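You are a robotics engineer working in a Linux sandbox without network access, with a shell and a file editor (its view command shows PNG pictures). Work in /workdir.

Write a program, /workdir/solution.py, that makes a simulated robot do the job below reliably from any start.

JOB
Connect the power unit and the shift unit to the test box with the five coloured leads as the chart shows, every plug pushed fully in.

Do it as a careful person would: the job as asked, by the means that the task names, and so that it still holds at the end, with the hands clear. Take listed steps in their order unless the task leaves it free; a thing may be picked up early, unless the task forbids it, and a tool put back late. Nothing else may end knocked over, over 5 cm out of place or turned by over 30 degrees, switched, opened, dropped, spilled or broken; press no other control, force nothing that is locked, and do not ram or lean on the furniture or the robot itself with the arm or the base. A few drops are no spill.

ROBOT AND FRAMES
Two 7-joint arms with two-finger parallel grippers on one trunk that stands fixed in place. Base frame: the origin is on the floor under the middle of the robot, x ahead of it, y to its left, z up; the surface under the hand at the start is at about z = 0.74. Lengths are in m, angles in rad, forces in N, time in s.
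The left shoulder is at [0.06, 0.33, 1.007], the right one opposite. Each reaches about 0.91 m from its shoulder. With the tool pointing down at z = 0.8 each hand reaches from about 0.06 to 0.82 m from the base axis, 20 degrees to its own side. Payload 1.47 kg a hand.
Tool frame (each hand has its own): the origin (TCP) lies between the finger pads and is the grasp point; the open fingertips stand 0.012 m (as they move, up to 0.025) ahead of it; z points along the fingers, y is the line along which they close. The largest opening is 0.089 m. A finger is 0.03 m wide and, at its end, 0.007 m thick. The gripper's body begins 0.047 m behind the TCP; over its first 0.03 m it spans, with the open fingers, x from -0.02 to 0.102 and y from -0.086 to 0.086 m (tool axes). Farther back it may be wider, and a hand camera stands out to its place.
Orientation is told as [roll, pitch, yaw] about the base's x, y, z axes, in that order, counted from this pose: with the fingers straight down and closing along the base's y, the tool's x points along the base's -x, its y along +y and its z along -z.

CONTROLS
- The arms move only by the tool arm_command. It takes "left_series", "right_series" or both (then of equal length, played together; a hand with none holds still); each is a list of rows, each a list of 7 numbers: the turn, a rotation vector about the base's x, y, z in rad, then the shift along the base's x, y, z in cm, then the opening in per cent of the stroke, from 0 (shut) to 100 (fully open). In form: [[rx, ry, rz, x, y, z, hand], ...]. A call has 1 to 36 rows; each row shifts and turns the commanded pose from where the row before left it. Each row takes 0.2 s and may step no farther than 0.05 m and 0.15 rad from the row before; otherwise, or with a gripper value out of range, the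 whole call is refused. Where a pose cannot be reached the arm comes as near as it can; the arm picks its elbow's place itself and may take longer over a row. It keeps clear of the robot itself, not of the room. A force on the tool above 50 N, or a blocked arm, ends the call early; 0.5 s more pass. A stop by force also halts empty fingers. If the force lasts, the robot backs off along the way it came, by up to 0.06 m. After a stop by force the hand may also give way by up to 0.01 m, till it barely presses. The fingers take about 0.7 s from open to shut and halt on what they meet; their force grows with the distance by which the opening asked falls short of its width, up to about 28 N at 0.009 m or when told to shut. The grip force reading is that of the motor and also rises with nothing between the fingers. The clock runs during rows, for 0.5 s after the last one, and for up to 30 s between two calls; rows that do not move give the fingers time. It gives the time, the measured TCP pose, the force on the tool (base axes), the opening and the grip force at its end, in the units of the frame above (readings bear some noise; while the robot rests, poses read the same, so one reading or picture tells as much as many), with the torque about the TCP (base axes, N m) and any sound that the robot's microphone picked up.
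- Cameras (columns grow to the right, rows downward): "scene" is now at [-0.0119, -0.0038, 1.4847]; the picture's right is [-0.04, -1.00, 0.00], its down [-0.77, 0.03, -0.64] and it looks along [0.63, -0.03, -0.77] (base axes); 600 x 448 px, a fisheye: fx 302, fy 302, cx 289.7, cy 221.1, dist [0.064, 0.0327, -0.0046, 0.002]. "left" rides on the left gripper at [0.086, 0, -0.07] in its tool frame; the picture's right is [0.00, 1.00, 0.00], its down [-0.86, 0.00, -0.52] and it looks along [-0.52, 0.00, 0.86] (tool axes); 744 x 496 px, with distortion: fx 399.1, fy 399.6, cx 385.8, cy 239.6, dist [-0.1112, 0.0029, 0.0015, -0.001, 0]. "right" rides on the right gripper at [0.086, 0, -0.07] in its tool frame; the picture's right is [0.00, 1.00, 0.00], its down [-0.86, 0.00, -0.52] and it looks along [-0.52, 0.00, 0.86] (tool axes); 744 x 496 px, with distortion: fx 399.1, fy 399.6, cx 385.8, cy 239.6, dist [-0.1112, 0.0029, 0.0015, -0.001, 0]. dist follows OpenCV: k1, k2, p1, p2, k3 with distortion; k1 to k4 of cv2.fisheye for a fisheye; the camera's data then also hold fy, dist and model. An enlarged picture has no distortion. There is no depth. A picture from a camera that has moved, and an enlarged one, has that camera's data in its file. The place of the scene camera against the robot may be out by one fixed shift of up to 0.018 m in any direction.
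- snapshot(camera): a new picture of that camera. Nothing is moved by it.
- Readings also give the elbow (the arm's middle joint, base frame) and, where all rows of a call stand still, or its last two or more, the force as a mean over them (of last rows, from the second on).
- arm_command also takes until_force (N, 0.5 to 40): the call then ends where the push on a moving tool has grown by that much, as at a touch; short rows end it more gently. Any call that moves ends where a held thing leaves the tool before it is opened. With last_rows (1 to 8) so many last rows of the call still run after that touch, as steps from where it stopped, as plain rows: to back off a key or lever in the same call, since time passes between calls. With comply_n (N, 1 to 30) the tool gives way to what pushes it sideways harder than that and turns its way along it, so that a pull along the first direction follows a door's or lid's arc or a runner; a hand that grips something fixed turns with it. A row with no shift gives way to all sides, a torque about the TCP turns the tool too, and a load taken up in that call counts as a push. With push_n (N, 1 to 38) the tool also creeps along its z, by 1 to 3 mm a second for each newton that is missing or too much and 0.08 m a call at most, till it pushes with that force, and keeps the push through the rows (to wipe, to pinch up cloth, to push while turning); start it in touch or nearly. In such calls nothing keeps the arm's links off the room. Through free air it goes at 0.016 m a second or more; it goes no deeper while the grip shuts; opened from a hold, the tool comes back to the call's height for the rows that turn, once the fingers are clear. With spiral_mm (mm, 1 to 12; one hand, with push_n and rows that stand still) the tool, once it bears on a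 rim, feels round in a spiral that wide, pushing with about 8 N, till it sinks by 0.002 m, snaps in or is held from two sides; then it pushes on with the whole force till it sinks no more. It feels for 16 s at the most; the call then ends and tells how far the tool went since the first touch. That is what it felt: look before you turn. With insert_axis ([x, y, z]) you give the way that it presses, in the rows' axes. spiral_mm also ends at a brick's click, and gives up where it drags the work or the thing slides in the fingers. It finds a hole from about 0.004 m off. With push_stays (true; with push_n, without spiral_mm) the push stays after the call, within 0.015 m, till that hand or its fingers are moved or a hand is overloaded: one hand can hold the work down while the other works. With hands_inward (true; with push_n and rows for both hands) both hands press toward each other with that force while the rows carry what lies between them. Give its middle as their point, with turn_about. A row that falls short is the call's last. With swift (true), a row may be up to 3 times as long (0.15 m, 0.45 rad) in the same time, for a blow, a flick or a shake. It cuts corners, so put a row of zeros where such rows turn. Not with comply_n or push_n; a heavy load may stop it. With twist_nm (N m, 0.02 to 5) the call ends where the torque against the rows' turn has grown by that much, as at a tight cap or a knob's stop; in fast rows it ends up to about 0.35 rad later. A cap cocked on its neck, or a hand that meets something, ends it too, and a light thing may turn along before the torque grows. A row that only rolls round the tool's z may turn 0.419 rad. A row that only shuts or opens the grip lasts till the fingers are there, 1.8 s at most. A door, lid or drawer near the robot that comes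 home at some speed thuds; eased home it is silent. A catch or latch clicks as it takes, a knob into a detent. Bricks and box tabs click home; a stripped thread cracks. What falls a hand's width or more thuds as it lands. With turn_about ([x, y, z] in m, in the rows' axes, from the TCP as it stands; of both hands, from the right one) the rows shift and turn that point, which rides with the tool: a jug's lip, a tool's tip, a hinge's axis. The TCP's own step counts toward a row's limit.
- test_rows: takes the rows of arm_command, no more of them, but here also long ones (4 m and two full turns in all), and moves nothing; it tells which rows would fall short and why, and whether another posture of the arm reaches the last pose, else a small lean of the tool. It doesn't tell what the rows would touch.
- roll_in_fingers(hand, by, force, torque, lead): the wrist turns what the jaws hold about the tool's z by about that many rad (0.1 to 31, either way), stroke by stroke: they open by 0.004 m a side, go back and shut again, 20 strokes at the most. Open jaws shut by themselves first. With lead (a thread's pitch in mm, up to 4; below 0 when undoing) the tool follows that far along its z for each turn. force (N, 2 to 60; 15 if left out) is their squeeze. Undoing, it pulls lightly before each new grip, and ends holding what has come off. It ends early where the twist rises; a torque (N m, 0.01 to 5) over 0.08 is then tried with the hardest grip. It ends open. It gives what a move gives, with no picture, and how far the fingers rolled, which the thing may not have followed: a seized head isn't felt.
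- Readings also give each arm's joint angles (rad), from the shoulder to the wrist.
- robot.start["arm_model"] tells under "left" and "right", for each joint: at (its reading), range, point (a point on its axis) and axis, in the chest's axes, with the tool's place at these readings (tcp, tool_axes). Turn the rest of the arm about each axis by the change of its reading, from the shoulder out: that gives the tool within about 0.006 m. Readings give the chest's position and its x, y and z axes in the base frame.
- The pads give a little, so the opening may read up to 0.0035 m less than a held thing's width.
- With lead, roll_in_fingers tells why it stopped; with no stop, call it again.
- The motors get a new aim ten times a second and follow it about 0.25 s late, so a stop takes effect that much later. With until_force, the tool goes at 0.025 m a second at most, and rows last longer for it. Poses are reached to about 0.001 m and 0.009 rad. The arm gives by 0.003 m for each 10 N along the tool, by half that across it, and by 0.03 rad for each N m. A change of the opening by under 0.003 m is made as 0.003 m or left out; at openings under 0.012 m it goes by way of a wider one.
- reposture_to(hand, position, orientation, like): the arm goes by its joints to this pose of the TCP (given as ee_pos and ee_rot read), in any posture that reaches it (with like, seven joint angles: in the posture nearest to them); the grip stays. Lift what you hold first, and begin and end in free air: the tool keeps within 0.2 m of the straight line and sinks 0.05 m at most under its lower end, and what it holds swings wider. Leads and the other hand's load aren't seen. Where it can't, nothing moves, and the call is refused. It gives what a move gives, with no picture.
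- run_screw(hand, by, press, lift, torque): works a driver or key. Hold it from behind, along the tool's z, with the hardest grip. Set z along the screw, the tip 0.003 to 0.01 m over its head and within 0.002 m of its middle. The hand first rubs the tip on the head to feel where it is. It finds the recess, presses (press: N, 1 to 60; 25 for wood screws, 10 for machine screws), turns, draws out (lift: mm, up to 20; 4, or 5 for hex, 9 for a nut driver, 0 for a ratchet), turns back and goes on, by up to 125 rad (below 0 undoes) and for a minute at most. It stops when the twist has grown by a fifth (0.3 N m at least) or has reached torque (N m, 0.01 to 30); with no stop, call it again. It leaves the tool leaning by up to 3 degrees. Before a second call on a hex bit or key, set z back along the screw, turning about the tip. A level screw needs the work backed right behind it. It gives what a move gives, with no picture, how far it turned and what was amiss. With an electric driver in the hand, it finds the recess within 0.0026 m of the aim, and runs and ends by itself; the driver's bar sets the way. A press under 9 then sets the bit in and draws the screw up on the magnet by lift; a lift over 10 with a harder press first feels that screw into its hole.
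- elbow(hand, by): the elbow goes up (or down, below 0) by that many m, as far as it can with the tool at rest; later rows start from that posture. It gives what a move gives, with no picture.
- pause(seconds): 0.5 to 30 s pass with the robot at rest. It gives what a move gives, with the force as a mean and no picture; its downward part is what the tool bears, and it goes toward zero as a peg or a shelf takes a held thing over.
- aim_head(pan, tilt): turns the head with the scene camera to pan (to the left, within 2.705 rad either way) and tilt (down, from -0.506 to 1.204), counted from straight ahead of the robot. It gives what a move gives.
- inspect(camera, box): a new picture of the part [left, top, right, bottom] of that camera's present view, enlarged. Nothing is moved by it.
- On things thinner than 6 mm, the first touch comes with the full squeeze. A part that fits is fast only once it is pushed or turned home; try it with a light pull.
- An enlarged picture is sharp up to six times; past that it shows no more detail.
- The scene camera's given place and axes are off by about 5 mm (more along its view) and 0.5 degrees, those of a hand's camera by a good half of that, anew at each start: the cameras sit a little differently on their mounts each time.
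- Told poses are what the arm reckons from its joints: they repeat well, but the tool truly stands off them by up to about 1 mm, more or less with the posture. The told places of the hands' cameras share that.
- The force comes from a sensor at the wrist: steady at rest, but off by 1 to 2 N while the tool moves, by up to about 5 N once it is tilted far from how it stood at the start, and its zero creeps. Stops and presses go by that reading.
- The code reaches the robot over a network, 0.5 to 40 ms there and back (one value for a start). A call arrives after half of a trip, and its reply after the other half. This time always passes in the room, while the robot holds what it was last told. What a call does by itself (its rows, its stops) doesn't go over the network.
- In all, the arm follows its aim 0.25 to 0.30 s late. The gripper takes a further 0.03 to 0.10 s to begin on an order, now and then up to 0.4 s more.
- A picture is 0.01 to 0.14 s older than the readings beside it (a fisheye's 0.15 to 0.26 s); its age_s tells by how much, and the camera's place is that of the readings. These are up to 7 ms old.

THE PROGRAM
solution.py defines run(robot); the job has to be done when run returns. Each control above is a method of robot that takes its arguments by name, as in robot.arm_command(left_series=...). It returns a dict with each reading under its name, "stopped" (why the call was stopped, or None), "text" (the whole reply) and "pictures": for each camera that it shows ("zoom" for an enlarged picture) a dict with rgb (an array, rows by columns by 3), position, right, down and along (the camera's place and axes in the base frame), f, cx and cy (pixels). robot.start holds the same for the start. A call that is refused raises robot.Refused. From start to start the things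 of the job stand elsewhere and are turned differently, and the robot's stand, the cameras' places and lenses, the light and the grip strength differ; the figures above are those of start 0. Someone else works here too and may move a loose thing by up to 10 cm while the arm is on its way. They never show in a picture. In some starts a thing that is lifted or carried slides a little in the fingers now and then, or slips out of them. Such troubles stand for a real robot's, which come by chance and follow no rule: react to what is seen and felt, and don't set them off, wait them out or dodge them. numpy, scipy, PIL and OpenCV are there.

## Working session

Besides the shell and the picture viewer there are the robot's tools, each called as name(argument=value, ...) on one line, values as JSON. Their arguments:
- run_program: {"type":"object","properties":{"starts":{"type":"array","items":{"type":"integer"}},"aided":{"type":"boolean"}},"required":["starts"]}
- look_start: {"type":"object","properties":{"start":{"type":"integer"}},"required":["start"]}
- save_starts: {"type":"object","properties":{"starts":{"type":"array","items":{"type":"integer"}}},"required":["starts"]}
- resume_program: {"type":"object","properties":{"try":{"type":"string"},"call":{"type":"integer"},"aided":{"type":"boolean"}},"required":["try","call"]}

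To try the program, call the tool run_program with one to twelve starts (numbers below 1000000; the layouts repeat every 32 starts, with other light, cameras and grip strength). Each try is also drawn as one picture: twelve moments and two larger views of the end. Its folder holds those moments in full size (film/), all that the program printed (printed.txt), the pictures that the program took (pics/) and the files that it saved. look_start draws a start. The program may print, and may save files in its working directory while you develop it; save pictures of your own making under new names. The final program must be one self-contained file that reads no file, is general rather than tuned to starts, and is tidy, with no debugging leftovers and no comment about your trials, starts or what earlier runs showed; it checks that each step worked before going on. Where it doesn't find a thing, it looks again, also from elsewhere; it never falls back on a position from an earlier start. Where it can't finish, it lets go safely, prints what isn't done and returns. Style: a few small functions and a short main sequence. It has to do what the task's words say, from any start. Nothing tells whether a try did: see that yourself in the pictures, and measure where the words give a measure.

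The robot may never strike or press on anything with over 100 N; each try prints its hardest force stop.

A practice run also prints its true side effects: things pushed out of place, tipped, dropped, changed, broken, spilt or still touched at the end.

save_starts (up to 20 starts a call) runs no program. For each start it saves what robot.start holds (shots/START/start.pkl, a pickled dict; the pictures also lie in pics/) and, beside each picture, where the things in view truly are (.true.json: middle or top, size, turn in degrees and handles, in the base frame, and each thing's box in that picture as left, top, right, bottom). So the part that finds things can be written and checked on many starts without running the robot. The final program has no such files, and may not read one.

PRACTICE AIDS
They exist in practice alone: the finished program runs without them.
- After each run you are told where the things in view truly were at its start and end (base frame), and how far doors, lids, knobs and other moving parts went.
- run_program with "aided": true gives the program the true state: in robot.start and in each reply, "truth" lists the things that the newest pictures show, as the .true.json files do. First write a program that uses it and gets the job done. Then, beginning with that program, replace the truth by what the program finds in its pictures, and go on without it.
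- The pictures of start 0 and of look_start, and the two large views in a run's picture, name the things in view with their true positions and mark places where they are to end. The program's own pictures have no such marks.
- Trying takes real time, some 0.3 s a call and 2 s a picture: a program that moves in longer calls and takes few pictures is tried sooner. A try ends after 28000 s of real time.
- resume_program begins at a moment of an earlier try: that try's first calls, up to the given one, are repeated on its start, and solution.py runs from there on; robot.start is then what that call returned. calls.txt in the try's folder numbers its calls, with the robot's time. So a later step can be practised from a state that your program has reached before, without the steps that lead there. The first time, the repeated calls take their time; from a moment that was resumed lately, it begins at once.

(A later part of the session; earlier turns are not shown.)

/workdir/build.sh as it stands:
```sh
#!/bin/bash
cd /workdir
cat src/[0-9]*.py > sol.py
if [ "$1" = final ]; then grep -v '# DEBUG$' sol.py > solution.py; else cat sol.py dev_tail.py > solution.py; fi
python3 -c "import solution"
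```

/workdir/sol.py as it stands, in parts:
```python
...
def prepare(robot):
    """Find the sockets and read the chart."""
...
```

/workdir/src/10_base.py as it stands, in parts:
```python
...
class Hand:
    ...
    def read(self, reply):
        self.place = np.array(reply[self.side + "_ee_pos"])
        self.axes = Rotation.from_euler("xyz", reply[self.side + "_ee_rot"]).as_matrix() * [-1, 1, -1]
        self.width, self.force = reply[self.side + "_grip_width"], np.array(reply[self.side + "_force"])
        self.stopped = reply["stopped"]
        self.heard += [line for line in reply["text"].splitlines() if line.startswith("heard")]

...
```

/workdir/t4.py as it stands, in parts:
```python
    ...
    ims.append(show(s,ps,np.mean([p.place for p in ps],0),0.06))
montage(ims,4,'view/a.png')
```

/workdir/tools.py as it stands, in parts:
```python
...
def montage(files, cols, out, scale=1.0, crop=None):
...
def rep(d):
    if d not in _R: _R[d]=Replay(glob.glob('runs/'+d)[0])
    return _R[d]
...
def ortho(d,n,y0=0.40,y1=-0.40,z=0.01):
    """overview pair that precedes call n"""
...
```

```bash
cd /workdir && ./build.sh && cat src/20_panel.py src/30_chart.py tools.py
```

```text
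# ---------------------------------------------------------------- colours

def tints(view, mat_points):
    """Redness, blueness and brightness (logarithmic) against the mat of the bench."""
    logs = np.log(cv2.GaussianBlur(view.rgb, (0, 0), 0.8) + 4)
    seen = view.sample(logs, mat_points, np.nan).reshape(-1, 3)
    seen = seen[np.isfinite(seen).all(1)]
    green = seen[abs(seen @ [-1, 2, -1] - 0.39) < 0.15]
    red, green, blue = cv2.split(logs - np.median(green if len(green) else seen, axis=0))
    return cv2.merge([red - green, blue - green, green])


def blobs(mask):
    """The connected parts of a mask, the largest first."""
    count, labels, stats, _ = cv2.connectedComponentsWithStats(mask.astype(np.uint8), connectivity=4)
    return (labels == k for k in 1 + np.argsort(-stats[1:, cv2.CC_STAT_AREA]))


# ---------------------------------------------------------------- the boxes and their sockets

def find_test_box(robot):
    """The frame at the foot of the teal box's front, roughly."""
    for y in (0.0, 0.3, -0.3):
        view = head_view(robot, np.array([0.55, y, BENCH]), 0.5)
        points = lattice(np.arange(0.3, 0.9, 0.002), y + span(0.4, 0.002), BENCH)[:, :, 0]
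        red, blue, _ = cv2.split(view.sample(tints(view, points), points))
        teal = next(blobs((red < -0.15) & (blue > 0.07) & (blue < 0.35)), None)
        if teal is None or teal.sum() < 4000 or teal[:, [0, -1]].any():
            continue
        columns = np.flatnonzero(teal.any(0))[10:-10]
        back = points[len(teal) - 1 - teal[::-1].argmax(0)[columns], columns]
        frame = Frame([0, 0, BENCH], -np.arctan(np.polyfit(back[:, 1], back[:, 0], 1)[0]))
        local = frame.local(points[teal])
        front = np.percentile(local[:, 0], 0.3)
        foot = local[local[:, 0] < front + 0.015, 1]
        return frame.shifted(front, (foot.min() + foot.max()) / 2, 0)
    raise Trouble("the test box is not to be seen")


def face_points(frame, half_width, half_height, step):
    """A grid on a box's front, laid out as one sees it."""
    return frame.world(lattice(0, -span(half_width, step), -span(half_height, step))[0].swapaxes(0, 1))


def find_rims(view, face, half_width, depths=(0.0,)):
    """Pixels of the bright socket rims on the front of a box, from left to right."""
    step, grey, best = 0.00025, view.rgb.min(2), []
    y, z = np.abs(np.meshgrid(span(0.010, step), span(0.008, step)))
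    edge = np.maximum(y - 0.0065, z - 0.0045)
    template = (np.exp(-(edge / 0.0006) ** 2) - 0.1 * (edge < 0)).astype(np.float32)
    for depth in depths:
        points = face_points(face.shifted(depth, 0, 0), half_width + 0.010, 0.022, step)
        match = cv2.matchTemplate(view.sample(grey, points), template, cv2.TM_CCOEFF_NORMED)
        points = points[len(y) // 2:, y.shape[1] // 2:]
        rims = []
        for row, column in np.argwhere((match > 0.55) & (match == cv2.dilate(match, np.ones((81, 81))))):
            near = np.s_[max(row - 2, 0):row + 3, max(column - 2, 0):column + 3]
            weights = np.maximum(match[near] - 0.8 * match[row, column], 0)
            middle = np.tensordot(weights, points[near][:len(weights), :weights.shape[1]], 2) / weights.sum()
            rims.append((column, match[row, column], view.pixels(middle)))
        best = max(best, rims, key=lambda found: sum(rim[1] for rim in found))
    return np.array([rim[2] for rim in sorted(best, key=lambda rim: rim[0])])


def row_frame(places):
    """The frame in the middle of a row of sockets, heading into the box."""
    return Frame(places.mean(0), -np.arctan(np.polyfit(places[:, 1], places[:, 0], 1)[0]))


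def sight_sockets(hand, face, counts, half_width, angles):
    """Look at a box from several angles; gives (view, rim pixels) for each good look."""
    sightings = []
    for yaw, pitch, slant in angles:
        hand.go(hand.aimed(face.place, 0.19, face.yaw + yaw, pitch, slant))
        view = hand.look(face_points(face, half_width + 0.02, 0.035, 0.005))
        rims = find_rims(view, face, half_width, span(0.006 if sightings else 0.03, 0.006))
        if len(rims) in counts:
            counts = [len(rims)]
            sightings.append((view, rims))
            face = row_frame(view.on_level(rims, BENCH + SOCKET_HEIGHT))
    if len(sightings) < 2:
        raise Trouble("the sockets of a box are not to be seen")
    return sightings


def adjust(boxes):
    """Fit the sockets' places and the mount errors of both cameras to all sightings."""
    guesses = [sightings[0][1].on_level(sightings[0][2], BENCH + SOCKET_HEIGHT) for sightings in boxes]
    cuts = np.cumsum([len(guess) for guess in guesses])[:-1]

    def misfit(values):
        mounts, places = values[:12].reshape(2, 6), values[12:].reshape(-1, 3)
        errors = [(mounts / np.repeat([0.004, 0.006], 3)).ravel(), (places[:, 2] - BENCH - SOCKET_HEIGHT) / 0.002]
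        for sightings, sockets in zip(boxes, np.split(places, cuts)):
            for hand, view, rims in sightings:
                hand.mount = mounts[int(hand.sign < 0)].copy()
                errors.append((view.correct(hand.mount).pixels(sockets) - rims).ravel() / view.f / 0.002)
        return np.concatenate(errors)

    fit = least_squares(misfit, np.r_[np.zeros(12), np.concatenate(guesses).ravel()], x_scale=0.001, loss="soft_l1")
    misfit(fit.x)
    return np.split(fit.x[12:].reshape(-1, 3), cuts)


def survey_boxes(hands, foot):
    """Both hands look at the test box, and each at the unit on its side."""
    frontal, steep = (0, -0.55, 0), (0, 0, 0.14)
    face, test_box, units = foot.shifted(0, 0, SOCKET_HEIGHT), [], []
    for hand in hands:
        hand.go((face.world([-0.1, 0.1 * hand.sign, 0.15]), tool_axes(face.yaw)))
        seen = sight_sockets(hand, face, [5], 0.125, [frontal, (0.55, -0.3, 0), (-0.55, -0.3, 0), steep])
        test_box += [(hand, *sighting) for sighting in seen]
        face = row_frame(seen[0][0].on_level(seen[0][1], BENCH + SOCKET_HEIGHT))
        seen = sight_sockets(hand, face.shifted(0, 0.24 * hand.sign, 0), [2, 3], 0.095, [frontal, steep])
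        units.append([(hand, *sighting) for sighting in seen])
        hand.step_aside()
    boxes = [test_box, *units]
    return boxes, adjust(boxes)


# ---------------------------------------------------------------- the chart

def lettering(picture):
    """The dark print on the bright field in a picture, cut to size, with its aspect."""
    grey = picture.min(2)
    field = next(blobs(grey > 0.8 * np.percentile(grey, 85)))
    inside = cv2.fillConvexPoly(np.zeros(grey.shape, np.uint8), cv2.convexHull(cv2.findNonZero(np.uint8(field))), 1)
    inside = cv2.erode(inside, np.ones((5, 5)), borderValue=0) > 0
    ink = np.clip(1 - grey / np.median(grey[field]), 0, 1) * inside
    x, y, width, height = cv2.boundingRect(np.uint8(ink > 0.6 * ink.max()))
    ink = cv2.GaussianBlur(cv2.resize(ink[y:y + height, x:x + width], (48, 16), interpolation=cv2.INTER_AREA), (0, 0), 1)
    return (ink - ink.mean()).ravel() / (ink.std() * np.sqrt(ink.size) + 1e-6), np.log(width / height)


def socket_label(view, socket):
    return lettering(view.sample(view.rgb, face_points(socket.shifted(0, 0, 0.0205), 0.024, 0.010, 0.0003)))


def match_print(cells, labels):
    """For each cell of the chart the label with the same print, or None if in doubt."""
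    alike = np.array([[ink @ other - 0.3 * abs(aspect - its) for other, its in labels] for ink, aspect in cells])
    rows, chosen = linear_sum_assignment(-alike)
    return chosen if alike[rows, chosen].min() > 0.5 else None


def chart_picture(robot, panel, wide):
    """The chart under its blue title bar, as seen square on."""
    wall = panel.shifted(0.25, 0, 0.15)
    view, points = head_view(robot, wall.place, 0.55), face_points(wall, 0.45, 0.3, 0.002)
    red, green, blue = cv2.split(view.sample(view.rgb, points))
    title = np.uint8((blue > 1.5 * red + 10) & (blue > 1.25 * green))
    title = next(blobs(cv2.morphologyEx(title, cv2.MORPH_CLOSE, np.ones((1, 21)))), None)
    if title is None:
        return None
    local = wall.local(points[title])
    width = np.ptp(local[:, 1])
    middle = wall.shifted(0, local[:, 1].min() + width / 2, local[:, 2].max() - 0.42 * width)
    view = head_view(robot, middle.place, wide * width / np.linalg.norm(middle.place - view.place))
    return view.sample(view.rgb, face_points(middle, 0.62 * width, 0.52 * width, width / 700))


def chart_rows(picture):
    """For each row of the chart: the port's print, the bar's colour and the number's print."""
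    grey = cv2.GaussianBlur(picture.min(2), (0, 0), 1)
    paper = (grey > 0.82 * cv2.dilate(grey, np.ones((9, 9)))) & (grey > 0.6 * np.percentile(grey, 90))
    _, _, stats, _ = cv2.connectedComponentsWithStats(np.uint8(paper), connectivity=4)
    cells = [box[:4] for box in stats[1:] if 80 < box[2] < 280 and 45 < box[3] < 100 and box[4] > 0.4 * box[2] * box[3]]
    ports, numbers = ([cell for cell in cells if (cell[2] > 170) == wide] for wide in (True, False))
    if not len(ports) == len(numbers) == len(COLOURS):
        return []
    rows = []
    for port, number in zip(*(sorted(column, key=lambda cell: cell[1]) for column in (ports, numbers))):
        port_cell, number_cell = (picture[y:y + height, x:x + width] for x, y, width, height in (port, number))
        x, y = port[0] + port[2] + 25, port[1] + port[3] // 2
        bar = np.median(picture[y - 6:y + 7, x - 10:x + 11], (0, 1)) / np.median(port_cell, (0, 1))
        rows.append((lettering(port_cell), bar, lettering(number_cell)))
    return rows


def read_chart(robot, views, sockets):
    """The colour of the lead that belongs in each socket."""
    inputs, ports = sockets[0], sockets[1] + sockets[2]
    labels = [[socket_label(view, socket) for socket in box] for view, box in zip(views, sockets)]
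    for wide in (0.62, 0.75, 0.55):
        picture = chart_picture(robot, row_frame(np.array([socket.place for socket in inputs])), wide)
        rows = chart_rows(picture) if picture is not None else []
        if not rows:
            continue
        names, bars, numbers = zip(*rows)
        names, numbers = match_print(names, labels[1] + labels[2]), match_print(numbers, labels[0])
        _, colours = linear_sum_assignment(np.linalg.norm(np.array(bars)[:, None] - list(COLOURS.values()), axis=2))
        if names is not None and numbers is not None:
            return {socket: list(COLOURS)[colour] for colour, name, number in zip(colours, names, numbers)
                    for socket in (ports[name], inputs[number])}
    raise Trouble("the chart cannot be read")
import cv2, numpy as np, glob, json
def montage(files, cols, out, scale=1.0, crop=None):
    ims=[]
    for f in files:
        im=cv2.imread(f) if isinstance(f,str) else f
        if crop: im=im[crop[1]:crop[3],crop[0]:crop[2]]
        if scale!=1: im=cv2.resize(im,None,fx=scale,fy=scale,interpolation=cv2.INTER_AREA if scale<1 else cv2.INTER_CUBIC)
        ims.append(im)
    h=max(i.shape[0] for i in ims); w=max(i.shape[1] for i in ims)
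    rows=(len(ims)+cols-1)//cols
    M=np.zeros((rows*h,cols*w,3),np.uint8)
    for k,i in enumerate(ims):
        if i.ndim==2: i=cv2.cvtColor(i,cv2.COLOR_GRAY2BGR)
        M[(k//cols)*h:(k//cols)*h+i.shape[0],(k%cols)*w:(k%cols)*w+i.shape[1]]=i
    cv2.imwrite(out,M)
def load(f):
    p=json.load(open(f.replace('.png','.json')))
    p={k:(np.array(v) if isinstance(v,list) else v) for k,v in p.items()}
    p['rgb']=cv2.imread(f)[:,:,::-1].copy()
    return p
def ray(p,u,v,flip=False):
    if flip: u=p['rgb'].shape[1]-1-u; v=p['rgb'].shape[0]-1-v
    x=(u-p['cx'])/p['f']; y=(v-p['cy'])/p.get('fy',p['f'])
    if 'dist' in p:
        if p['model']=='fisheye': x,y=cv2.fisheye.undistortPoints(np.array([[[x,y]]]),np.eye(3),p['dist'])[0,0]
        else: x,y=cv2.undistortPoints(np.array([[[x,y]]]),np.eye(3),p['dist'])[0,0]
    d=p['along']+x*p['right']+y*p['down']
    return p['position'],d/np.linalg.norm(d)
def tri(rays):
    A=np.zeros((3,3));b=np.zeros(3)
    for o,d in rays:
        M=np.eye(3)-np.outer(d,d);A+=M;b+=M@o
    X=np.linalg.solve(A,b)
    return X,max(np.linalg.norm(np.cross(X-o,d)) for o,d in rays)
def onplane(r,ax,val):
    o,d=r; return o+d*(val-o[ax])/d[ax]
import pickle
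class Replay:
    """Replays a recorded try (replies in order)."""
    class Refused(Exception): pass
    def __init__(s,d):
        s.start,s.log=pickle.load(open(d+'/rec.pkl','rb')); s.i=0
        s.files=sorted(glob.glob(d+'/pics/*zoom.png'),key=lambda f:int(f.split('/')[-1].split('_')[0])); k=0
        s.file={}
        for i,(n,kw,r) in enumerate(s.log):
            if 'zoom' in r['pictures']: s.file[i]=s.files[k]; k+=1
    def reply(s,i):
        n,kw,r=s.log[i]; r=dict(r)
        if i in s.file: r['pictures']={'zoom':dict(r['pictures']['zoom'],rgb=cv2.imread(s.file[i])[:,:,::-1].copy())}
        return r
    def __getattr__(s,name):
        def call(**kw):
            if s.i>=len(s.log): raise EOFError
            n=s.log[s.i][0]
            assert n==name,(s.i,n,name)
            s.i+=1
            return s.reply(s.i-1)
        return call
def zooms(d): return sorted(glob.glob(d+'/pics/*zoom.png'),key=lambda f:int(f.split('/')[-1].split('_')[0]))
_R={}
def rep(d):
    if d not in _R: _R[d]=Replay(glob.glob('runs/'+d)[0])
    return _R[d]
def pic(d,n):
    """picture of call number n (1-based) or the next one"""
    r=rep(d); i=min(k for k in r.file if k>=n-1); return cv2.imread(r.file[i])[::-1,::-1].copy()
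def ortho(d,n,y0=0.40,y1=-0.40,z=0.01):
    """overview pair that precedes call n"""
    from sol import View,Frame,lattice
    r=rep(d); ks=sorted(r.file)
    pairs=[(a,b) for a,b in zip(ks,ks[1:]) if b==a+1 and r.log[a][1]['camera']=='left' and r.log[b][1]['camera']=='right' and b<n]
    vs=[View(r.reply(i)['pictures']['zoom']) for i in pairs[-1]]
    f=[View(r.reply(i)['pictures']['zoom']) for i in pairs[0]]
    mid=(f[0].place+f[1].place)/2; panel=Frame([mid[0]+0.12,mid[1],0.74],0); H=[]
    for v,ys in zip(vs,(np.arange(y0,0,-0.001),np.arange(0,y1,-0.001))):
        H.append(v.sample(v.rgb,panel.world(lattice(np.arange(0.02,-0.28,-0.001),ys,z)[:,:,0])))
    im=np.hstack(H).astype(np.uint8)[:,:,::-1].copy(); cv2.putText(im,'%s %d'%(d,n),(5,295),0,.6,(0,0,255),2); return im
```

run_program(starts=[1,3,5,7,8,11,13,19], aided=true)

```text
start 1: the program ran to its end; ended at 784 s after 553 calls; force stops 1, the hardest at 50 N; side effects: none; picture: runs/017_start1/film.png
truly, at the start (base frame, m): red lead middle [0.33, 0.372, 0.743]; red plug middle [0.442, 0.321, 0.747], turned -128.0 degrees; red plug middle [0.408, 0.276, 0.747], turned -128.0 degrees; yellow lead middle [0.296, 0.19, 0.743]; yellow plug middle [0.418, 0.177, 0.747], turned -109.0 degrees; yellow plug middle [0.399, 0.124, 0.747], turned -109.0 degrees; blue lead middle [0.282, 0.014, 0.743]; blue plug middle [0.406, 0.014, 0.747], turned -77.0 degrees; blue plug middle [0.393, 0.068, 0.747], turned -77.0 degrees; white lead middle [0.267, -0.114, 0.744]; white plug middle [0.39, -0.117, 0.748], turned -78.0 degrees; white plug middle [0.379, -0.062, 0.747], turned -80.0 degrees; black lead middle [0.304, -0.166, 0.744]; black plug middle [0.392, -0.252, 0.747],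 turned -120.0 degrees; black plug middle [0.422, -0.204, 0.747], turned -122.0 degrees
truly, at the end (base frame, m): red lead middle [0.359, 0.154, 0.763]; red plug middle [0.463, 0.263, 0.782], turned -90.0 degrees; red plug middle [0.463, 0.045, 0.782], turned -91.0 degrees; yellow lead middle [0.348, 0.149, 0.762]; yellow plug middle [0.463, 0.207, 0.782], turned -90.0 degrees; yellow plug middle [0.463, 0.09, 0.782], turned -90.0 degrees; blue lead middle [0.355, -0.095, 0.763]; blue plug middle [0.46, -0.193, 0.782], turned -94.0 degrees; blue plug middle [0.463, 0.001, 0.782], turned -91.0 degrees; white lead middle [0.342, -0.031, 0.76]; white plug middle [0.463, -0.045, 0.782], turned -90.0 degrees; white plug middle [0.451, -0.045, 0.747], turned -114.0 degrees; black lead middle [0.331, -0.213, 0.754]; black plug middle [0.463, -0.245, 0.782], turned -91.0 degrees; black plug middle [0.416, -0.117, 0.749], turned -62.0 degrees
! filled 8 setbacks {'black': 11, 'white': 9}

start 3: the program ran to its end; ended at 404 s after 273 calls; force stops 0; side effects: none; picture: runs/017_start3/film.png
truly, at the start (base frame, m): red lead middle [0.353, 0.226, 0.743]; red plug middle [0.474, 0.243, 0.747], turned -95.0 degrees; red plug middle [0.469, 0.187, 0.747], turned -95.0 degrees; yellow lead middle [0.349, 0.07, 0.743]; yellow plug middle [0.469, 0.097, 0.747], turned -91.0 degrees; yellow plug middle [0.468, 0.041, 0.747], turned -91.0 degrees; blue lead middle [0.324, -0.047, 0.743]; blue plug middle [0.446, -0.057, 0.747], turned -82.0 degrees; blue plug middle [0.438, -0.002, 0.747], turned -82.0 degrees; white lead middle [0.33, -0.183, 0.743]; white plug middle [0.453, -0.184, 0.747], turned -77.0 degrees; white plug middle [0.44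, -0.129, 0.747], turned -77.0 degrees; black lead middle [0.392, -0.355, 0.743]; black plug middle [0.506, -0.307, 0.747], turned -54.0 degrees; black plug middle [0.473, -0.262, 0.747], turned -54.0 degrees
truly, at the end (base frame, m): red lead middle [0.408, 0.105, 0.768]; red plug middle [0.513, 0.213, 0.782], turned -90.0 degrees; red plug middle [0.513, -0.005, 0.782], turned -91.0 degrees; yellow lead middle [0.398, 0.097, 0.762]; yellow plug middle [0.513, 0.157, 0.782], turned -90.0 degrees; yellow plug middle [0.513, 0.04, 0.782], turned -90.0 degrees; blue lead middle [0.404, -0.147, 0.766]; blue plug middle [0.513, -0.244, 0.782], turned -90.0 degrees; blue plug middle [0.513, -0.05, 0.782], turned -90.0 degrees; white lead middle [0.415, -0.221, 0.767]; white plug middle [0.513, -0.344, 0.782], turned -90.0 degrees; white plug middle [0.513, -0.095, 0.782], turned -89.0 degrees; black lead middle [0.4, -0.216, 0.763]; black plug middle [0.513, -0.295, 0.782], turned -90.0 degrees; black plug middle [0.513, -0.14, 0.782], turned -90.0 degrees
! filled 10 setbacks {'black': 1}

start 5: the program ran to its end; ended at 430 s after 289 calls; force stops 0; side effects: none; picture: runs/017_start5/film.png
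truly, at the start (base frame, m): red lead middle [0.332, 0.051, 0.743]; red plug middle [0.453, 0.073, 0.747], turned -93.0 degrees; red plug middle [0.45, 0.017, 0.747], turned -93.0 degrees; yellow lead middle [0.406, 0.056, 0.751]; yellow plug middle [0.524, 0.077, 0.747], turned -94.0 degrees; yellow plug middle [0.52, 0.021, 0.747], turned -95.0 degrees; blue lead middle [0.403, -0.067, 0.743]; blue plug middle [0.496, -0.147, 0.747], turned -118.0 degrees; blue plug middle [0.522, -0.098, 0.747], turned -118.0 degrees; white lead middle [0.411, -0.206, 0.743]; white plug middle [0.526, -0.249, 0.747], turned -97.0 degrees; white plug middle [0.533, -0.194, 0.747], turned -97.0 degrees; black lead middle [0.411, -0.441, 0.743]; black plug middle [0.532, -0.417, 0.747], turned -66.0 degrees; black plug middle [0.509, -0.366, 0.747], turned -65.0 degrees
truly, at the end (base frame, m): red lead middle [0.458, 0.054, 0.765]; red plug middle [0.563, 0.163, 0.782], turned -90.0 degrees; red plug middle [0.563, -0.054, 0.782], turned -90.0 degrees; yellow lead middle [0.451, 0.046, 0.768]; yellow plug middle [0.563, 0.107, 0.782], turned -90.0 degrees; yellow plug middle [0.563, -0.01, 0.782], turned -89.0 degrees; blue lead middle [0.455, -0.198, 0.762]; blue plug middle [0.563, -0.295, 0.782], turned -90.0 degrees; blue plug middle [0.563, -0.1, 0.782], turned -89.0 degrees; white lead middle [0.465, -0.27, 0.768]; white plug middle [0.563, -0.395, 0.782], turned -90.0 degrees; white plug middle [0.563, -0.145, 0.782], turned -90.0 degrees; black lead middle [0.45, -0.268, 0.763]; black plug middle [0.563, -0.345, 0.782], turned -90.0 degrees; black plug middle [0.563, -0.19, 0.782], turned -89.0 degrees
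! filled 10 setbacks {'red': 1, 'blue': 1}

start 7: the program ran to its end; ended at 400 s after 257 calls; force stops 0; side effects: none; picture: runs/017_start7/film.png
truly, at the start (base frame, m): red lead middle [0.256, 0.202, 0.744]; red plug middle [0.367, 0.261, 0.747], turned -72.0 degrees; red plug middle [0.367, 0.232, 0.747], turned -59.0 degrees; yellow lead middle [0.298, 0.14, 0.745]; yellow plug middle [0.42, 0.14, 0.747], turned -99.0 degrees; yellow plug middle [0.407, 0.088, 0.747], turned -106.0 degrees; blue lead middle [0.294, -0.002, 0.743]; blue plug middle [0.412, -0.038, 0.747], turned -94.0 degrees; blue plug middle [0.415, 0.018, 0.747], turned -94.0 degrees; white lead middle [0.276, -0.152, 0.743]; white plug middle [0.399, -0.149, 0.747], turned -75.0 degrees; white plug middle [0.385, -0.095, 0.747], turned -75.0 degrees; black lead middle [0.257, -0.28, 0.743]; black plug middle [0.377, -0.254, 0.747], turned -65.0 degrees; black plug middle [0.353, -0.204, 0.747], turned -65.0 degrees
truly, at the end (base frame, m): red lead middle [0.358, 0.155, 0.765]; red plug middle [0.463, 0.263, 0.782], turned -90.0 degrees; red plug middle [0.463, 0.046, 0.782], turned -92.0 degrees; yellow lead middle [0.348, 0.148, 0.762]; yellow plug middle [0.463, 0.207, 0.782], turned -90.0 degrees; yellow plug middle [0.463, 0.09, 0.782], turned -90.0 degrees; blue lead middle [0.355, -0.097, 0.762]; blue plug middle [0.463, -0.194, 0.782], turned -91.0 degrees; blue plug middle [0.463, 0.0, 0.782], turned -89.0 degrees; white lead middle [0.365, -0.17, 0.768]; white plug middle [0.463, -0.295, 0.782], turned -90.0 degrees; white plug middle [0.463, -0.045, 0.782], turned -89.0 degrees; black lead middle [0.35, -0.168, 0.763]; black plug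 middle [0.463, -0.245, 0.782], turned -90.0 degrees; black plug middle [0.463, -0.09, 0.782], turned -90.0 degrees
! filled 10 setbacks {}

start 8: the program ran to its end; ended at 604 s after 369 calls; force stops 0; side effects: none; picture: runs/017_start8/film.png
truly, at the start (base frame, m): red lead middle [0.312, 0.219, 0.743]; red plug middle [0.402, 0.304, 0.747], turned -60.0 degrees; red plug middle [0.43, 0.255, 0.747], turned -60.0 degrees; yellow lead middle [0.258, 0.082, 0.743]; yellow plug middle [0.363, 0.146, 0.747], turned -72.0 degrees; yellow plug middle [0.38, 0.093, 0.747], turned -72.0 degrees; blue lead middle [0.26, -0.028, 0.761]; blue plug middle [0.378, -0.008, 0.749], turned -65.0 degrees; blue plug middle [0.358, 0.043, 0.75], turned -143.0 degrees; white lead middle [0.303, -0.047, 0.743]; white plug middle [0.401, -0.122, 0.747], turned -112.0 degrees; white plug middle [0.424, -0.07, 0.747], turned -115.0 degrees; black lead middle [0.248, -0.231, 0.743]; black plug middle [0.365, -0.269, 0.747], turned -95.0 degrees; black plug middle [0.37, -0.213, 0.747], turned -95.0 degrees
truly, at the end (base frame, m): red lead middle [0.359, 0.155, 0.763]; red plug middle [0.463, 0.263, 0.782], turned -90.0 degrees; red plug middle [0.463, 0.045, 0.782], turned -91.0 degrees; yellow lead middle [0.348, 0.148, 0.762]; yellow plug middle [0.463, 0.207, 0.782], turned -90.0 degrees; yellow plug middle [0.463, 0.09, 0.782], turned -90.0 degrees; blue lead middle [0.37, -0.097, 0.778]; blue plug middle [0.463, -0.195, 0.782], turned 90.0 degrees; blue plug middle [0.463, 0.0, 0.783], turned 90.0 degrees; white lead middle [0.366, -0.17, 0.765]; white plug middle [0.463, -0.295, 0.782], turned -91.0 degrees; white plug middle [0.463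, -0.045, 0.781], turned -90.0 degrees; black lead middle [0.35, -0.171, 0.761]; black plug middle [0.463, -0.245, 0.782], turned -90.0 degrees; black plug middle [0.462, -0.091, 0.782], turned -87.0 degrees
! filled 10 setbacks {'blue': 5}

start 11: the program ran to its end; ended at 701 s after 542 calls; force stops 0; side effects: none; picture: runs/017_start11/film.png
truly, at the start (base frame, m): red lead middle [0.304, 0.197, 0.743]; red plug middle [0.421, 0.232, 0.747], turned -84.0 degrees; red plug middle [0.426, 0.177, 0.747], turned -89.0 degrees; yellow lead middle [0.314, 0.104, 0.743]; yellow plug middle [0.436, 0.086, 0.747], turned -112.0 degrees; yellow plug middle [0.416, 0.037, 0.747], turned -112.0 degrees; blue lead middle [0.277, -0.092, 0.743]; blue plug middle [0.4, -0.097, 0.747], turned -79.0 degrees; blue plug middle [0.389, -0.042, 0.747], turned -79.0 degrees; white lead middle [0.265, -0.238, 0.746]; white plug middle [0.383, -0.207, 0.748], turned -60.0 degrees; white plug middle [0.358, -0.156, 0.747], turned -62.0 degrees; black lead middle [0.257, -0.27, 0.743]; black plug middle [0.378, -0.305, 0.747], turned -96.0 degrees; black plug middle [0.372, -0.262, 0.747], turned -102.0 degrees
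truly, at the end (base frame, m): red lead middle [0.347, 0.077, 0.764]; red plug middle [0.454, 0.173, 0.75], turned -77.0 degrees; red plug middle [0.463, -0.005, 0.782], turned -91.0 degrees; yellow lead middle [0.348, 0.096, 0.761]; yellow plug middle [0.463, 0.157, 0.782], turned -89.0 degrees; yellow plug middle [0.463, 0.04, 0.782], turned -90.0 degrees; blue lead middle [0.353, -0.146, 0.772]; blue plug middle [0.463, -0.244, 0.782], turned -91.0 degrees; blue plug middle [0.463, -0.05, 0.782], turned -90.0 degrees; white lead middle [0.377, -0.233, 0.799]; white plug middle [0.463, -0.345, 0.782], turned -90.0 degrees; white plug middle [0.462, -0.096, 0.783], turned -86.0 degrees; black lead middle [0.374, -0.25, 0.776]; black plug middle [0.463, -0.295, 0.782], turned -90.0 degrees; black plug middle [0.463, -0.14, 0.782], turned -90.0 degrees
! filled 9 setbacks {'red': 20, 'blue': 1}

start 13: the program ran to its end; ended at 394 s after 273 calls; force stops 0; side effects: none; picture: runs/017_start13/film.png
truly, at the start (base frame, m): red lead middle [0.281, 0.242, 0.743]; red plug middle [0.393, 0.291, 0.747], turned -79.0 degrees; red plug middle [0.404, 0.236, 0.747], turned -79.0 degrees; yellow lead middle [0.257, 0.12, 0.743]; yellow plug middle [0.378, 0.137, 0.747], turned -95.0 degrees; yellow plug middle [0.373, 0.081, 0.747], turned -95.0 degrees; blue lead middle [0.293, -0.034, 0.743]; blue plug middle [0.416, -0.037, 0.747], turned -79.0 degrees; blue plug middle [0.405, 0.018, 0.747], turned -79.0 degrees; white lead middle [0.325, -0.183, 0.743]; white plug middle [0.451, -0.172, 0.747], turned -72.0 degrees; white plug middle [0.427, -0.121, 0.747], turned -75.0 degrees; black lead middle [0.262, -0.213, 0.744]; black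 plug middle [0.385, -0.226, 0.747], turned -83.0 degrees; black plug middle [0.377, -0.172, 0.747], turned -82.0 degrees
truly, at the end (base frame, m): red lead middle [0.359, 0.154, 0.763]; red plug middle [0.463, 0.263, 0.782], turned -90.0 degrees; red plug middle [0.463, 0.045, 0.782], turned -90.0 degrees; yellow lead middle [0.348, 0.149, 0.763]; yellow plug middle [0.463, 0.207, 0.782], turned -90.0 degrees; yellow plug middle [0.463, 0.09, 0.782], turned -90.0 degrees; blue lead middle [0.354, -0.097, 0.766]; blue plug middle [0.463, -0.194, 0.782], turned -90.0 degrees; blue plug middle [0.463, 0.0, 0.782], turned -90.0 degrees; white lead middle [0.365, -0.17, 0.767]; white plug middle [0.463, -0.295, 0.782], turned -91.0 degrees; white plug middle [0.463, -0.045, 0.782], turned -90.0 degrees; black lead middle [0.35, -0.169, 0.762]; black plug middle [0.463, -0.245, 0.782], turned -90.0 degrees; black plug middle [0.463, -0.09, 0.782], turned -90.0 degrees
! filled 10 setbacks {'white': 1}

start 19: the program ran to its end; ended at 54 s after 51 calls; force stops 0; side effects: none; picture: runs/017_start19/film.png
truly, at the start (base frame, m): red lead middle [0.258, 0.302, 0.743]; red plug middle [0.38, 0.284, 0.747], turned -112.0 degrees; red plug middle [0.359, 0.232, 0.747], turned -112.0 degrees; yellow lead middle [0.331, 0.21, 0.743]; yellow plug middle [0.451, 0.224, 0.747], turned -123.0 degrees; yellow plug middle [0.421, 0.177, 0.747], turned -123.0 degrees; blue lead middle [0.311, -0.039, 0.744]; blue plug middle [0.427, 0.008, 0.747], turned -58.0 degrees; blue plug middle [0.39, 0.054, 0.747], turned -54.0 degrees; white lead middle [0.284, -0.071, 0.744]; white plug middle [0.396, -0.117, 0.747], turned -101.0 degrees;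 white plug middle [0.408, -0.064, 0.748], turned -98.0 degrees; black lead middle [0.248, -0.14, 0.743]; black plug middle [0.335, -0.227, 0.747], turned -122.0 degrees; black plug middle [0.365, -0.18, 0.747], turned -122.0 degrees
truly, at the end (base frame, m): red lead middle [0.258, 0.302, 0.743]; red plug middle [0.38, 0.284, 0.747], turned -112.0 degrees; red plug middle [0.359, 0.232, 0.747], turned -112.0 degrees; yellow lead middle [0.331, 0.21, 0.743]; yellow plug middle [0.451, 0.224, 0.747], turned -123.0 degrees; yellow plug middle [0.421, 0.177, 0.747], turned -123.0 degrees; blue lead middle [0.311, -0.039, 0.744]; blue plug middle [0.427, 0.008, 0.747], turned -58.0 degrees; blue plug middle [0.39, 0.054, 0.747], turned -54.0 degrees; white lead middle [0.284, -0.071, 0.744]; white plug middle [0.396, -0.117, 0.747], turned -101.0 degrees; white plug middle [0.408, -0.064, 0.748], turned -98.0 degrees; black lead middle [0.248, -0.14, 0.743]; black plug middle [0.335, -0.227, 0.747], turned -122.0 degrees; black plug middle [0.365, -0.18, 0.747], turned -122.0 degrees
Traceback (most recent call last):
  File "solution.py", line 1005, in run
    try: _run(rec)
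         ~~~~^^^^^
  File "solution.py", line 975, in run
    job = prepare(robot)
  File "solution.py", line 954, in prepare
    return Job(hands, panel, read_chart(robot, [box[0][1] for box in boxes], sockets))
                             ~~~~~~~~~~^^^^^^^^^^^^^^^^^^^^^^^^^^^^^^^^^^^^^^^^^^^^^^
  File "solution.py", line 395, in read_chart
    raise Trouble("the chart cannot be read")
<run_path>.Trouble: the chart cannot be read
```

```bash
cd /workdir && cat > brief.py <<'E'
import sys,re,glob
# one line per attempt, only for attempts with something unusual
for d in sorted(glob.glob('runs/%s_*'%sys.argv[1])):
    if len(sys.argv)>2 and d.split('start')[1] not in sys.argv[2:]: continue
    txt=open(d+'/log.txt').read(); print('==',d); last=None
    for k,b in enumerate(txt.split('PLUG ')[1:]):
        L=[l.strip() for l in b.splitlines() if not re.match(r'\s*(loose|effort|cpu|!)',l)]
        def odd(l):
            m=re.search(r'truth d=\[(.*?)\] dyaw=(\S+) tilt=(\d+)',l)
            if l.startswith('check'): return float(l.split()[2])>1.5 or abs(float(l.split()[3]))>3
            if m and (max(abs(float(x)) for x in m[1].split())>2.4 or abs(float(m[2]))>3 or abs(int(m[3])-90)>2): return True
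            if l.startswith('grasp'): return 'ok' not in l
            if l.startswith('down'): return 'None' not in l
            if l.startswith('width'): return abs(float(l.split()[1])-0.018)>0.0006
            if l.startswith('pushed'): return 'snap' not in l or 'pushed 22' not in l
            if l.startswith('fit'): return float(l.split()[2])<0.94
            return not l.startswith(('peek','close'))
        O=[l for l in L[1:] if odd(l)]
        key=L[0][:18]+str([o[:8] for o in O])
        if O and key!=last:
            O=[re.sub(r' +',' ',re.sub(r'(\d\.\d{3})\d+',r'\1',re.sub(r"truth |stopped in row \d+ \(\w+ hand\): |; the commanded pose is now the measured one|\['heard: snap'\]$",'',l)))[:110] for l in O]
            print(k,re.sub(r'(\d\.\d{3})\d+',r'\1',L[0]),'|',' | '.join(O))
        last=key
E
python3 brief.py 017
```

```text
== runs/017_start1
2 black right [-0.023 -0.186] -17 -> -0.09 89 | grasp None 12
4 black right [-0.023 -0.186] -17 -> -0.09 120 | grasp None 12
8 white right [-0.066 -0.154] 9 -> -0.296 171 | grasp (86, -48.0, 1.0, 0.000, 'MOVE snared') 13 | down 0.000 the force on the tool passed its limit at 50 N (the readings are from after the stop) | width 0.005 | park [ 0.383 -0.117] 9 0.028
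13 white right [-0.031 -0.135] 0 -> -0.296 271 | grasp (85, -48.0, -0.0, 0.000, 'MOVE snared') 13 | down 0.000 the force on the tool changed by as much as was asked; the commanded pose now lies on the row's lin | width 0.004 | park [ 0.407 -0.097] 0 0.027
14 white right [-0.048  -0.088] 17 -> -0.296 287 | close [-0.1 -0.2] 0.1 0.83 d=[0.3 0.5 1. ] dyaw=1 tilt=87 | grasp (78, -43.0, 0.0, 0.000, 'MOVE') 13 | down 0.000 the force on the tool changed by as much as was asked; the commanded pose now lies on the row's lin | width 0.004 | park [ 0.402 -0.139] 17 0.027
15 black left [-0.041 -0.160] 150 -> -0.09 307 FLIP | close [-1.1 1.6] 0.4 0.7 d=[-10.2 -0.9 0. ] dyaw=-177 tilt=90 | grasp None 2
16 white right [-0.050 -0.134] 11 -> -0.296 317 | close [ 0.3 -0. ] 0.1 0.83 d=[-0.4 0.9 1. ] dyaw=0 tilt=86 | grasp (82, -43.0, 0.0, 0.000, 'MOVE snared') 13 | down 0.000 the force on the tool changed by as much as was asked; the commanded pose now lies on the row's lin | width 0.004 | park [ 0.387 -0.097] 11 0.027
17 white right [-0.072 -0.091 ] 25 -> -0.296 333 | close [ 0.5 -0.2] -0.0 0.82 d=[-0.2 0.9 1. ] dyaw=1 tilt=87 | grasp (81, -43.0, 0.0, 0.000, 'MOVE snared') 12 | down 0.000 the force on the tool changed by as much as was asked; the commanded pose now lies on the row's lin | width 0.004 | park [ 0.378 -0.078] 25 0.027
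18 white right [-0.082 -0.075] 34 -> -0.296 349 | close [ 0.1 -0.5] -0.1 0.81 d=[0.7 0.9 1. ] dyaw=1 tilt=87 | grasp (80, -43.0, -0.0, 0.000, 'MOVE') 13 | down 0.001 the force on the tool changed by as much as was asked; the commanded pose now lies on the row's lin | width 0.004 | park [ 0.292 -0.013] 34 0.029 | carry the force on the tool changed by as much as was asked; the commanded pose now lies on the row's line, as | check blue 19.5 -109.4 0.0 d=[-66.1 -8.8 -35. ] dyaw=32 tilt=90 | check white -22.9 68.0 0.0 d=[-115.1 -54.5 -30. ] dyaw=-26 tilt=73
19 blue left [-0.082 -0.012] 33 -> -0.0 365 | check blue 1.8 -1.8 0.64 d=[-3.1 2.3 0.9] dyaw=-5 tilt=88
20 white right [-0.117 -0.093] -69 -> -0.296 386 | close [2.3 1.3] 0.0 0.74 d=[-0.8 -1.1 2. ] dyaw=-0 tilt=82 | grasp (93, -83.0, -0.0, 0.000, 'MOVE') 13 | width 0.003 | park [0.321 0.004] -69 0.028
21 black left [-0.117 -0.002] 35 -> -0.09 402 | grasp (152, -5.0, 0.0, 0.005, 'MOVE snared') 11 | park [ 0.410 -0.051] 32 0.032 | check blue 1.8 -2.6 0.65 d=[-3.1 2.3 -0.1] dyaw=-6 tilt=89
22 black right [-0.070 -0.056] -166 -> -0.09 418 | close [-1.1 1. ] -1.1 0.65 d=[-10.6 -1.7 0. ] dyaw=-178 tilt=90 | grasp (81, -25.0, 0.0, 0.005, 'MOVE') 1 | park [ 0.405 -0.132] -115 0.1 | check blue 1.9 -1.7 0.65 d=[-3.1 2.3 -0.1] dyaw=-4 tilt=89
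23 white right [-0.124 -0.080] -30 -> -0.296 434 | grasp (89, -72.0, -7.0, 0.000, 'MOVE') 13 | width 0.004 | park [ 0.339 -0.007] -31 0.027 | check blue 1.9 -2.7 0.63 d=[-2.1 2.3 -0.1] dyaw=-6 tilt=90
24 black right [-0.078 -0.130] 30 -> -0.09 450 | close [-1. -0.3] 0.3 0.75 d=[0.4 1.2 2. ] dyaw=-1 tilt=82 | fit -7 0.78 d=[-0. -0.2 1.4] dyaw=0 tilt=82 | park [ 0.408 -0.118] 31 0.1 | carry the force on the tool changed by as much as was asked; the commanded pose now lies on the row's line, as | check blue 2.0 -2.3 0.65 d=[-3.1 2.3 -0.1] dyaw=-5 tilt=90
25 black right [-0.066 -0.119] 30 -> -0.09 468 | close [-0.1 -0.3] 0.3 0.78 d=[0.1 0.7 2. ] dyaw=-0 tilt=81 | fit -9 0.74 d=[0.7 0.6 1.8] dyaw=-0 tilt=81 | park [ 0.409 -0.119] 30 0.1 | check blue 1.9 -2.1 0.65 d=[-3.1 2.3 -0.1] dyaw=-5 tilt=90
26 white right [-0.139 -0.059] -56 -> -0.296 486 | grasp (75, -38.0, -0.0, 0.000, 'MOVE') 13 | width 0.003 | park [0.337 0.013] -57 0.028 | check blue 1.8 -1.9 0.64 d=[-3.1 2.3 -0.1] dyaw=-5 tilt=90
27 white right [-0.14    0.012] -58 -> -0.045 502 | down 0.003 the force on the tool changed by as much as was asked; the commanded pose now lies on the row's lin | check blue 1.8 -2.0 0.65 d=[-3.1 2.3 -0.1] dyaw=-5 tilt=90
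28 black right [-0.065 -0.119] 29 -> -0.09 523 | close [ 0.8 -0.3] 0.2 0.78 d=[-0.2 0.6 2. ] dyaw=-1 tilt=81 | fit -7 0.72 d=[-0.3 -0.3 2.2] dyaw=0 tilt=82 | park [ 0.410 -0.119] 30 0.1 | check blue 1.9 -1.8 0.65 d=[-3.1 2.3 -0.1] dyaw=-5 tilt=90
29 black right [-0.065  -0.119] 29 -> -0.09 541 | close [ 0.4 -0.3] 0.0 0.78 d=[0.7 0.9 2. ] dyaw=0 tilt=81 | fit -7 0.76 d=[ 0.3 -0. 2.2] dyaw=0 tilt=81 | park [ 0.410 -0.12 ] 29 0.1
== runs/017_start11
7 red left [-0.049  0.274] 42 -> 0.263 194 | close [ 0.2 -0.6] 2.1 0.75 d=[-1.9 0.1 2. ] dyaw=-1 tilt=78 | fit -10 0.66 d=[-1.3 0.3 2.1] dyaw=0 tilt=78 | park [0.412 0.225] 0 0.1
8 blue right [-0.047 -0.062] -8 -> -0.195 212 | grasp (87, -68.0, 1.0, 0.000, 'MOVE') 13 | width 0.003 | park [ 0.351 -0.074] -10 0.028
10 red left [-0.045  0.250] 38 -> 0.263 249 | close [ 0.5 -0.1] 0.6 0.64 d=[-2.6 -1.1 3. ] dyaw=0 tilt=72 | fit -16 0.69 d=[-2.4 0.1 3.4] dyaw=0 tilt=74 | park [0.404 0.214] 0 0.1
12 red right [-0.022  0.221] -162 -> 0.263 296 | close [ 6.4 -3.8] -3.5 0.01 d=[-14.5 3.1 3. ] dyaw=179 tilt=74
13 red left [-0.023  0.221 ] 19 -> 0.263 306 | close [-0.3 3. ] -4.3 0.18 d=[-1.8 -2.9 3. ] dyaw=-2 tilt=74
14 red right [-0.022  0.221 ] -162 -> 0.263 324 | close [ 6. -4.1] -4.9 0.04 d=[-14.3 3. 3. ] dyaw=180 tilt=74
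15 red left [-0.024   0.220] 19 -> 0.263 334 | close [-0.3 3.1] -4.8 0.13 d=[-1.7 -2.5 3. ] dyaw=-1 tilt=74
16 red right [-0.022  0.221] -162 -> 0.263 352 | close [ 6.2 -4.1] -2.3 -0.0 d=[-14.4 3.6 3. ] dyaw=177 tilt=74
17 red left [-0.024  0.221] 19 -> 0.263 362 | close [-0.1 2.8] -4.9 0.15 d=[-1.7 -2.9 3. ] dyaw=-1 tilt=74
18 red right [-0.022  0.221] -163 -> 0.263 380 | close [ 6.4 -3.8] -2.4 0.01 d=[-14.6 3.3 3. ] dyaw=178 tilt=74
19 red left [-0.024  0.220] 19 -> 0.263 390 | close [-0.2 2.8] -4.4 0.19 d=[-1.7 -2.8 3. ] dyaw=-1 tilt=74
20 red left [-0.024  0.220] 19 -> 0.263 408 | close [-0.5 2.9] -4.8 0.18 d=[-1.5 -2.8 3. ] dyaw=-1 tilt=74
21 red right [-0.022  0.221] -162 -> 0.263 426 | close [ 6.4 -3.8] -3.8 0.03 d=[-14.8 3.1 3. ] dyaw=179 tilt=74
22 red left [-0.023  0.220] 19 -> 0.263 436 | close [-0.8 3.4] -4.1 0.16 d=[-1.4 -3.1 3. ] dyaw=-2 tilt=74
23 red left [-0.024  0.221 ] 19 -> 0.263 454 | close [-0. 3.3] -4.5 0.19 d=[-1.9 -3.3 3. ] dyaw=-2 tilt=74
24 red right [-0.022  0.221] -162 -> 0.263 472 | close [ 5.9 -3.2] -3.4 0.01 d=[-14. 2.5 3. ] dyaw=179 tilt=74
25 red left [-0.023  0.220] 19 -> 0.263 482 | close [-0.1 2.9] -5.1 0.13 d=[-2.1 -2.7 3. ] dyaw=-1 tilt=74
26 red right [-0.022  0.221 ] -162 -> 0.263 500 | close [ 5.8 -4.1] -3.6 0.01 d=[-14.3 3.3 3. ] dyaw=179 tilt=74
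27 red left [-0.024  0.221 ] 19 -> 0.263 510 | close [-0.1 2.9] -5.2 0.14 d=[-1.7 -2.8 3. ] dyaw=-1 tilt=74
28 red right [-0.022  0.221] -161 -> 0.263 528 | close [ 6.1 -3.5] -4.9 0.03 d=[-14.3 2.8 3. ] dyaw=179 tilt=74
29 red left [-0.024  0.221] 19 -> 0.263 538 | close [-0.2 2.8] -4.8 0.16 d=[-1.5 -3. 3. ] dyaw=-2 tilt=74
== runs/017_start13
7 white right [-0.047 -0.121] 36 -> -0.045 194 | park [ 0.403 -0.108] 0 0.1
== runs/017_start19
== runs/017_start3
2 black right [-0.026 -0.243] -25 -> -0.245 89 | grasp (75, -38.0, -0.0, 0.000, 'MOVE') 13 | width 0.003 | park [ 0.462 -0.292] -26 0.027
== runs/017_start5
1 red right [-0.128  0.116] -3 -> 0.045 68 | grasp (132, -5.0, -0.0, 0.005, 'MOVE snared') 7 | park [ 0.456 -0.020] -2 0.032
3 blue right [-0.054 -0.07  ] -17 -> -0.195 105 | grasp (75, -38.0, 0.0, 0.000, 'MOVE') 13 | width 0.003 | park [ 0.495 -0.144] -17 0.027
== runs/017_start7
== runs/017_start8
1 black right [-0.112 -0.211] -5 -> -0.09 68 | fit -2 1.0 d=[ 2.9 -0.3 0.4] dyaw=-0 tilt=91
2 blue right [-0.106  0.001] 12 -> -0.195 89 | close [ 1.8 -0.8] -0.4 0.54 d=[-0.4 -0.3 2. ] dyaw=-111 tilt=90 | width 0.014 | roll | check white 3.2 2.8 0.64 d=[-1.3 -2.6 -0.9] dyaw=3 tilt=94
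3 reseat white 108 | pushed 22 [-1.7 0.2 1.2] [] 0.018 it sank and bears again, or is held from two sides | pushed 28 [-1.6 0.2 1.6] [] 0.018 it sank and bears again, or is held from two sides | pushed 32 [-1.3 -0.2 1.8] [] 0.018 it sank and bears again, or is held from two sides
4 black right [-0.106 -0.261] -51 -> -0.245 132 | close [-0.1 0.1] -0.1 0.79 d=[ 3. -0.7 0. ] dyaw=1 tilt=90 | fit -3 1.0 d=[ 3. -0.7 0.7] dyaw=-1 tilt=90 | fit -2 1.0 d=[ 2.8 -0.2 -0.2] dyaw=-1 tilt=90
8 blue right [-0.072  0.019] 5 -> -0.195 216 | close [0.9 0.3] -1.4 0.72 d=[ 0.7 -1.4 1. ] dyaw=-180 tilt=91 | grasp (76, 15.0, -0.0, 0.002, 'MOVE') 13 | park [ 0.365 -0.004] 4 0.1
9 blue right [-0.107 -0.004] 4 -> -0.195 232 | close [-1.1 -0. ] -0.1 0.88 d=[ 1.2 -1.7 1. ] dyaw=-179 tilt=92 | fit 0 1.0 d=[ 1.3 -0. 0.7] dyaw=180 tilt=91 | fit 0 1.0 d=[1.1 0.1 0.8] dyaw=180 tilt=92
12 blue left [-0.136 -0.075] 80 -> 0.0 295 | close [ 0.3 -1. ] 1.7 0.82 d=[-2.2 -0.2 2. ] dyaw=179 tilt=83 | fit -6 0.81 d=[-1.4 0.2 2.3] dyaw=-180 tilt=83 | park [ 0.339 -0.048] 30 0.1
13 blue left [-0.121 -0.059] 74 -> 0.0 313 | close [ 0.5 -1.3] 1.7 0.8 d=[-1.3 0.1 2. ] dyaw=180 tilt=81 | fit -9 0.74 d=[-1.5 0.3 1.7] dyaw=180 tilt=81 | park [ 0.341 -0.045 ] 24 0.1
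14 blue left [-0.109 -0.061] 62 -> 0.0 331 | close [ 0.4 -1. ] 2.2 0.79 d=[-1.5 -0.6 2. ] dyaw=-180 tilt=81 | grasp (97, 11.0, 0.0, 0.005, 'MOVE snared') 13 | park [ 0.340 -0.047] 64 0.033
15 blue left [-0.133 -0.051] 71 -> 0.0 347 | close [ 0.8 -1.1] 1.4 0.83 d=[-1.3 -0.4 1. ] dyaw=180 tilt=85 | fit -6 1.0 d=[-0.3 -0.1 1.4] dyaw=180 tilt=86 | fit -6 1.0 d=[-0.1 0.2 0.8] dyaw=180 tilt=86 | pushed 22 [-3.1 -1. -0. ] [] 0.018 it sank and bears again, or is held from two sides | pushed 28 [ 1.1 -1.1 -0.1] ['heard: snap'] 0.018 it sank and bears again, or is held from two sides
```

```bash
cd /workdir && cat > t9.py <<'E'
from sol import *
import sol
from tools import *
r=rep('017_start19'); 
ims=[]
orig=sol.chart_rows
def cr(p):
    ims.append(p[:,:,::-1].astype(np.uint8).copy()); out=orig(p); print('rows',len(out)); return out
sol.chart_rows=cr
om=sol.match_print
def mp(cells,labels):
    alike = np.array([[ink @ other - 0.3 * abs(aspect - its) for other, its in labels] for ink, aspect in cells]); print(alike.round(2)); return om(cells,labels)
sol.match_print=mp
try: prepare(r)
except Exception as e: print(e)
montage(ims,3,'view/a.png',0.5)
E
python3 t9.py
```

```text
rows 5
[[ 0.91 -0.   -0.01 -0.05 -0.24]
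 [ 0.1   0.48  0.09 -0.05  0.09]
 [-0.01 -0.18  0.93  0.22 -0.03]
 [-0.16 -0.35  0.11  0.92  0.01]
 [-0.22 -0.27  0.03  0.17  0.9 ]]
[[ 0.34  0.86  0.49 -0.06  0.02]
 [ 0.92  0.13 -0.05 -0.34 -0.11]
 [ 0.11  0.43  0.83  0.09  0.38]
 [-0.07 -0.09  0.37 -0.14  0.9 ]
 [-0.07 -0.26 -0.13  0.84 -0.11]]
rows 5
[[ 0.92  0.01  0.01 -0.05 -0.23]
 [ 0.09  0.49  0.1  -0.06  0.09]
 [ 0.02 -0.17  0.93  0.21 -0.02]
 [-0.14 -0.36  0.12  0.93 -0.01]
 [-0.21 -0.26  0.01  0.13  0.9 ]]
[[ 0.32  0.84  0.5  -0.1   0.03]
 [ 0.92  0.12 -0.06 -0.34 -0.12]
 [ 0.13  0.43  0.84  0.09  0.4 ]
 [-0.04 -0.07  0.38 -0.13  0.91]
 [-0.08 -0.26 -0.16  0.84 -0.13]]
rows 5
[[ 0.92  0.01  0.02 -0.05 -0.22]
 [ 0.09  0.5   0.11 -0.06  0.09]
 [ 0.01 -0.17  0.94  0.23 -0.  ]
 [-0.13 -0.36  0.12  0.93 -0.01]
 [-0.22 -0.26  0.02  0.14  0.91]]
[[ 0.35  0.84  0.47 -0.07  0.01]
 [ 0.91  0.13 -0.05 -0.35 -0.11]
 [ 0.13  0.45  0.85  0.08  0.4 ]
 [-0.07 -0.08  0.39 -0.14  0.91]
 [-0.01 -0.27 -0.19  0.8  -0.13]]
the chart cannot be read
```

```bash
cd /workdir && cat > t9.py <<'E'
from sol import *
import sol
from tools import *
r=rep('017_start19'); 
ims=[]
orig=sol.lettering
def lt(p):
    ims.append(p[:,:,::-1].astype(np.uint8).copy()); return orig(p)
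sol.lettering=lt
try: prepare(r)
except Exception as e: print(e)
montage(ims[:20],5,'view/a.png',1)
montage([ortho('017_start11',n) for n in (60,194,249,296)]+[ortho('017_start1',n) for n in (89,171,271,349)],2,'view/b.png')
E
python3 t9.py
```

```text
the chart cannot be read
```

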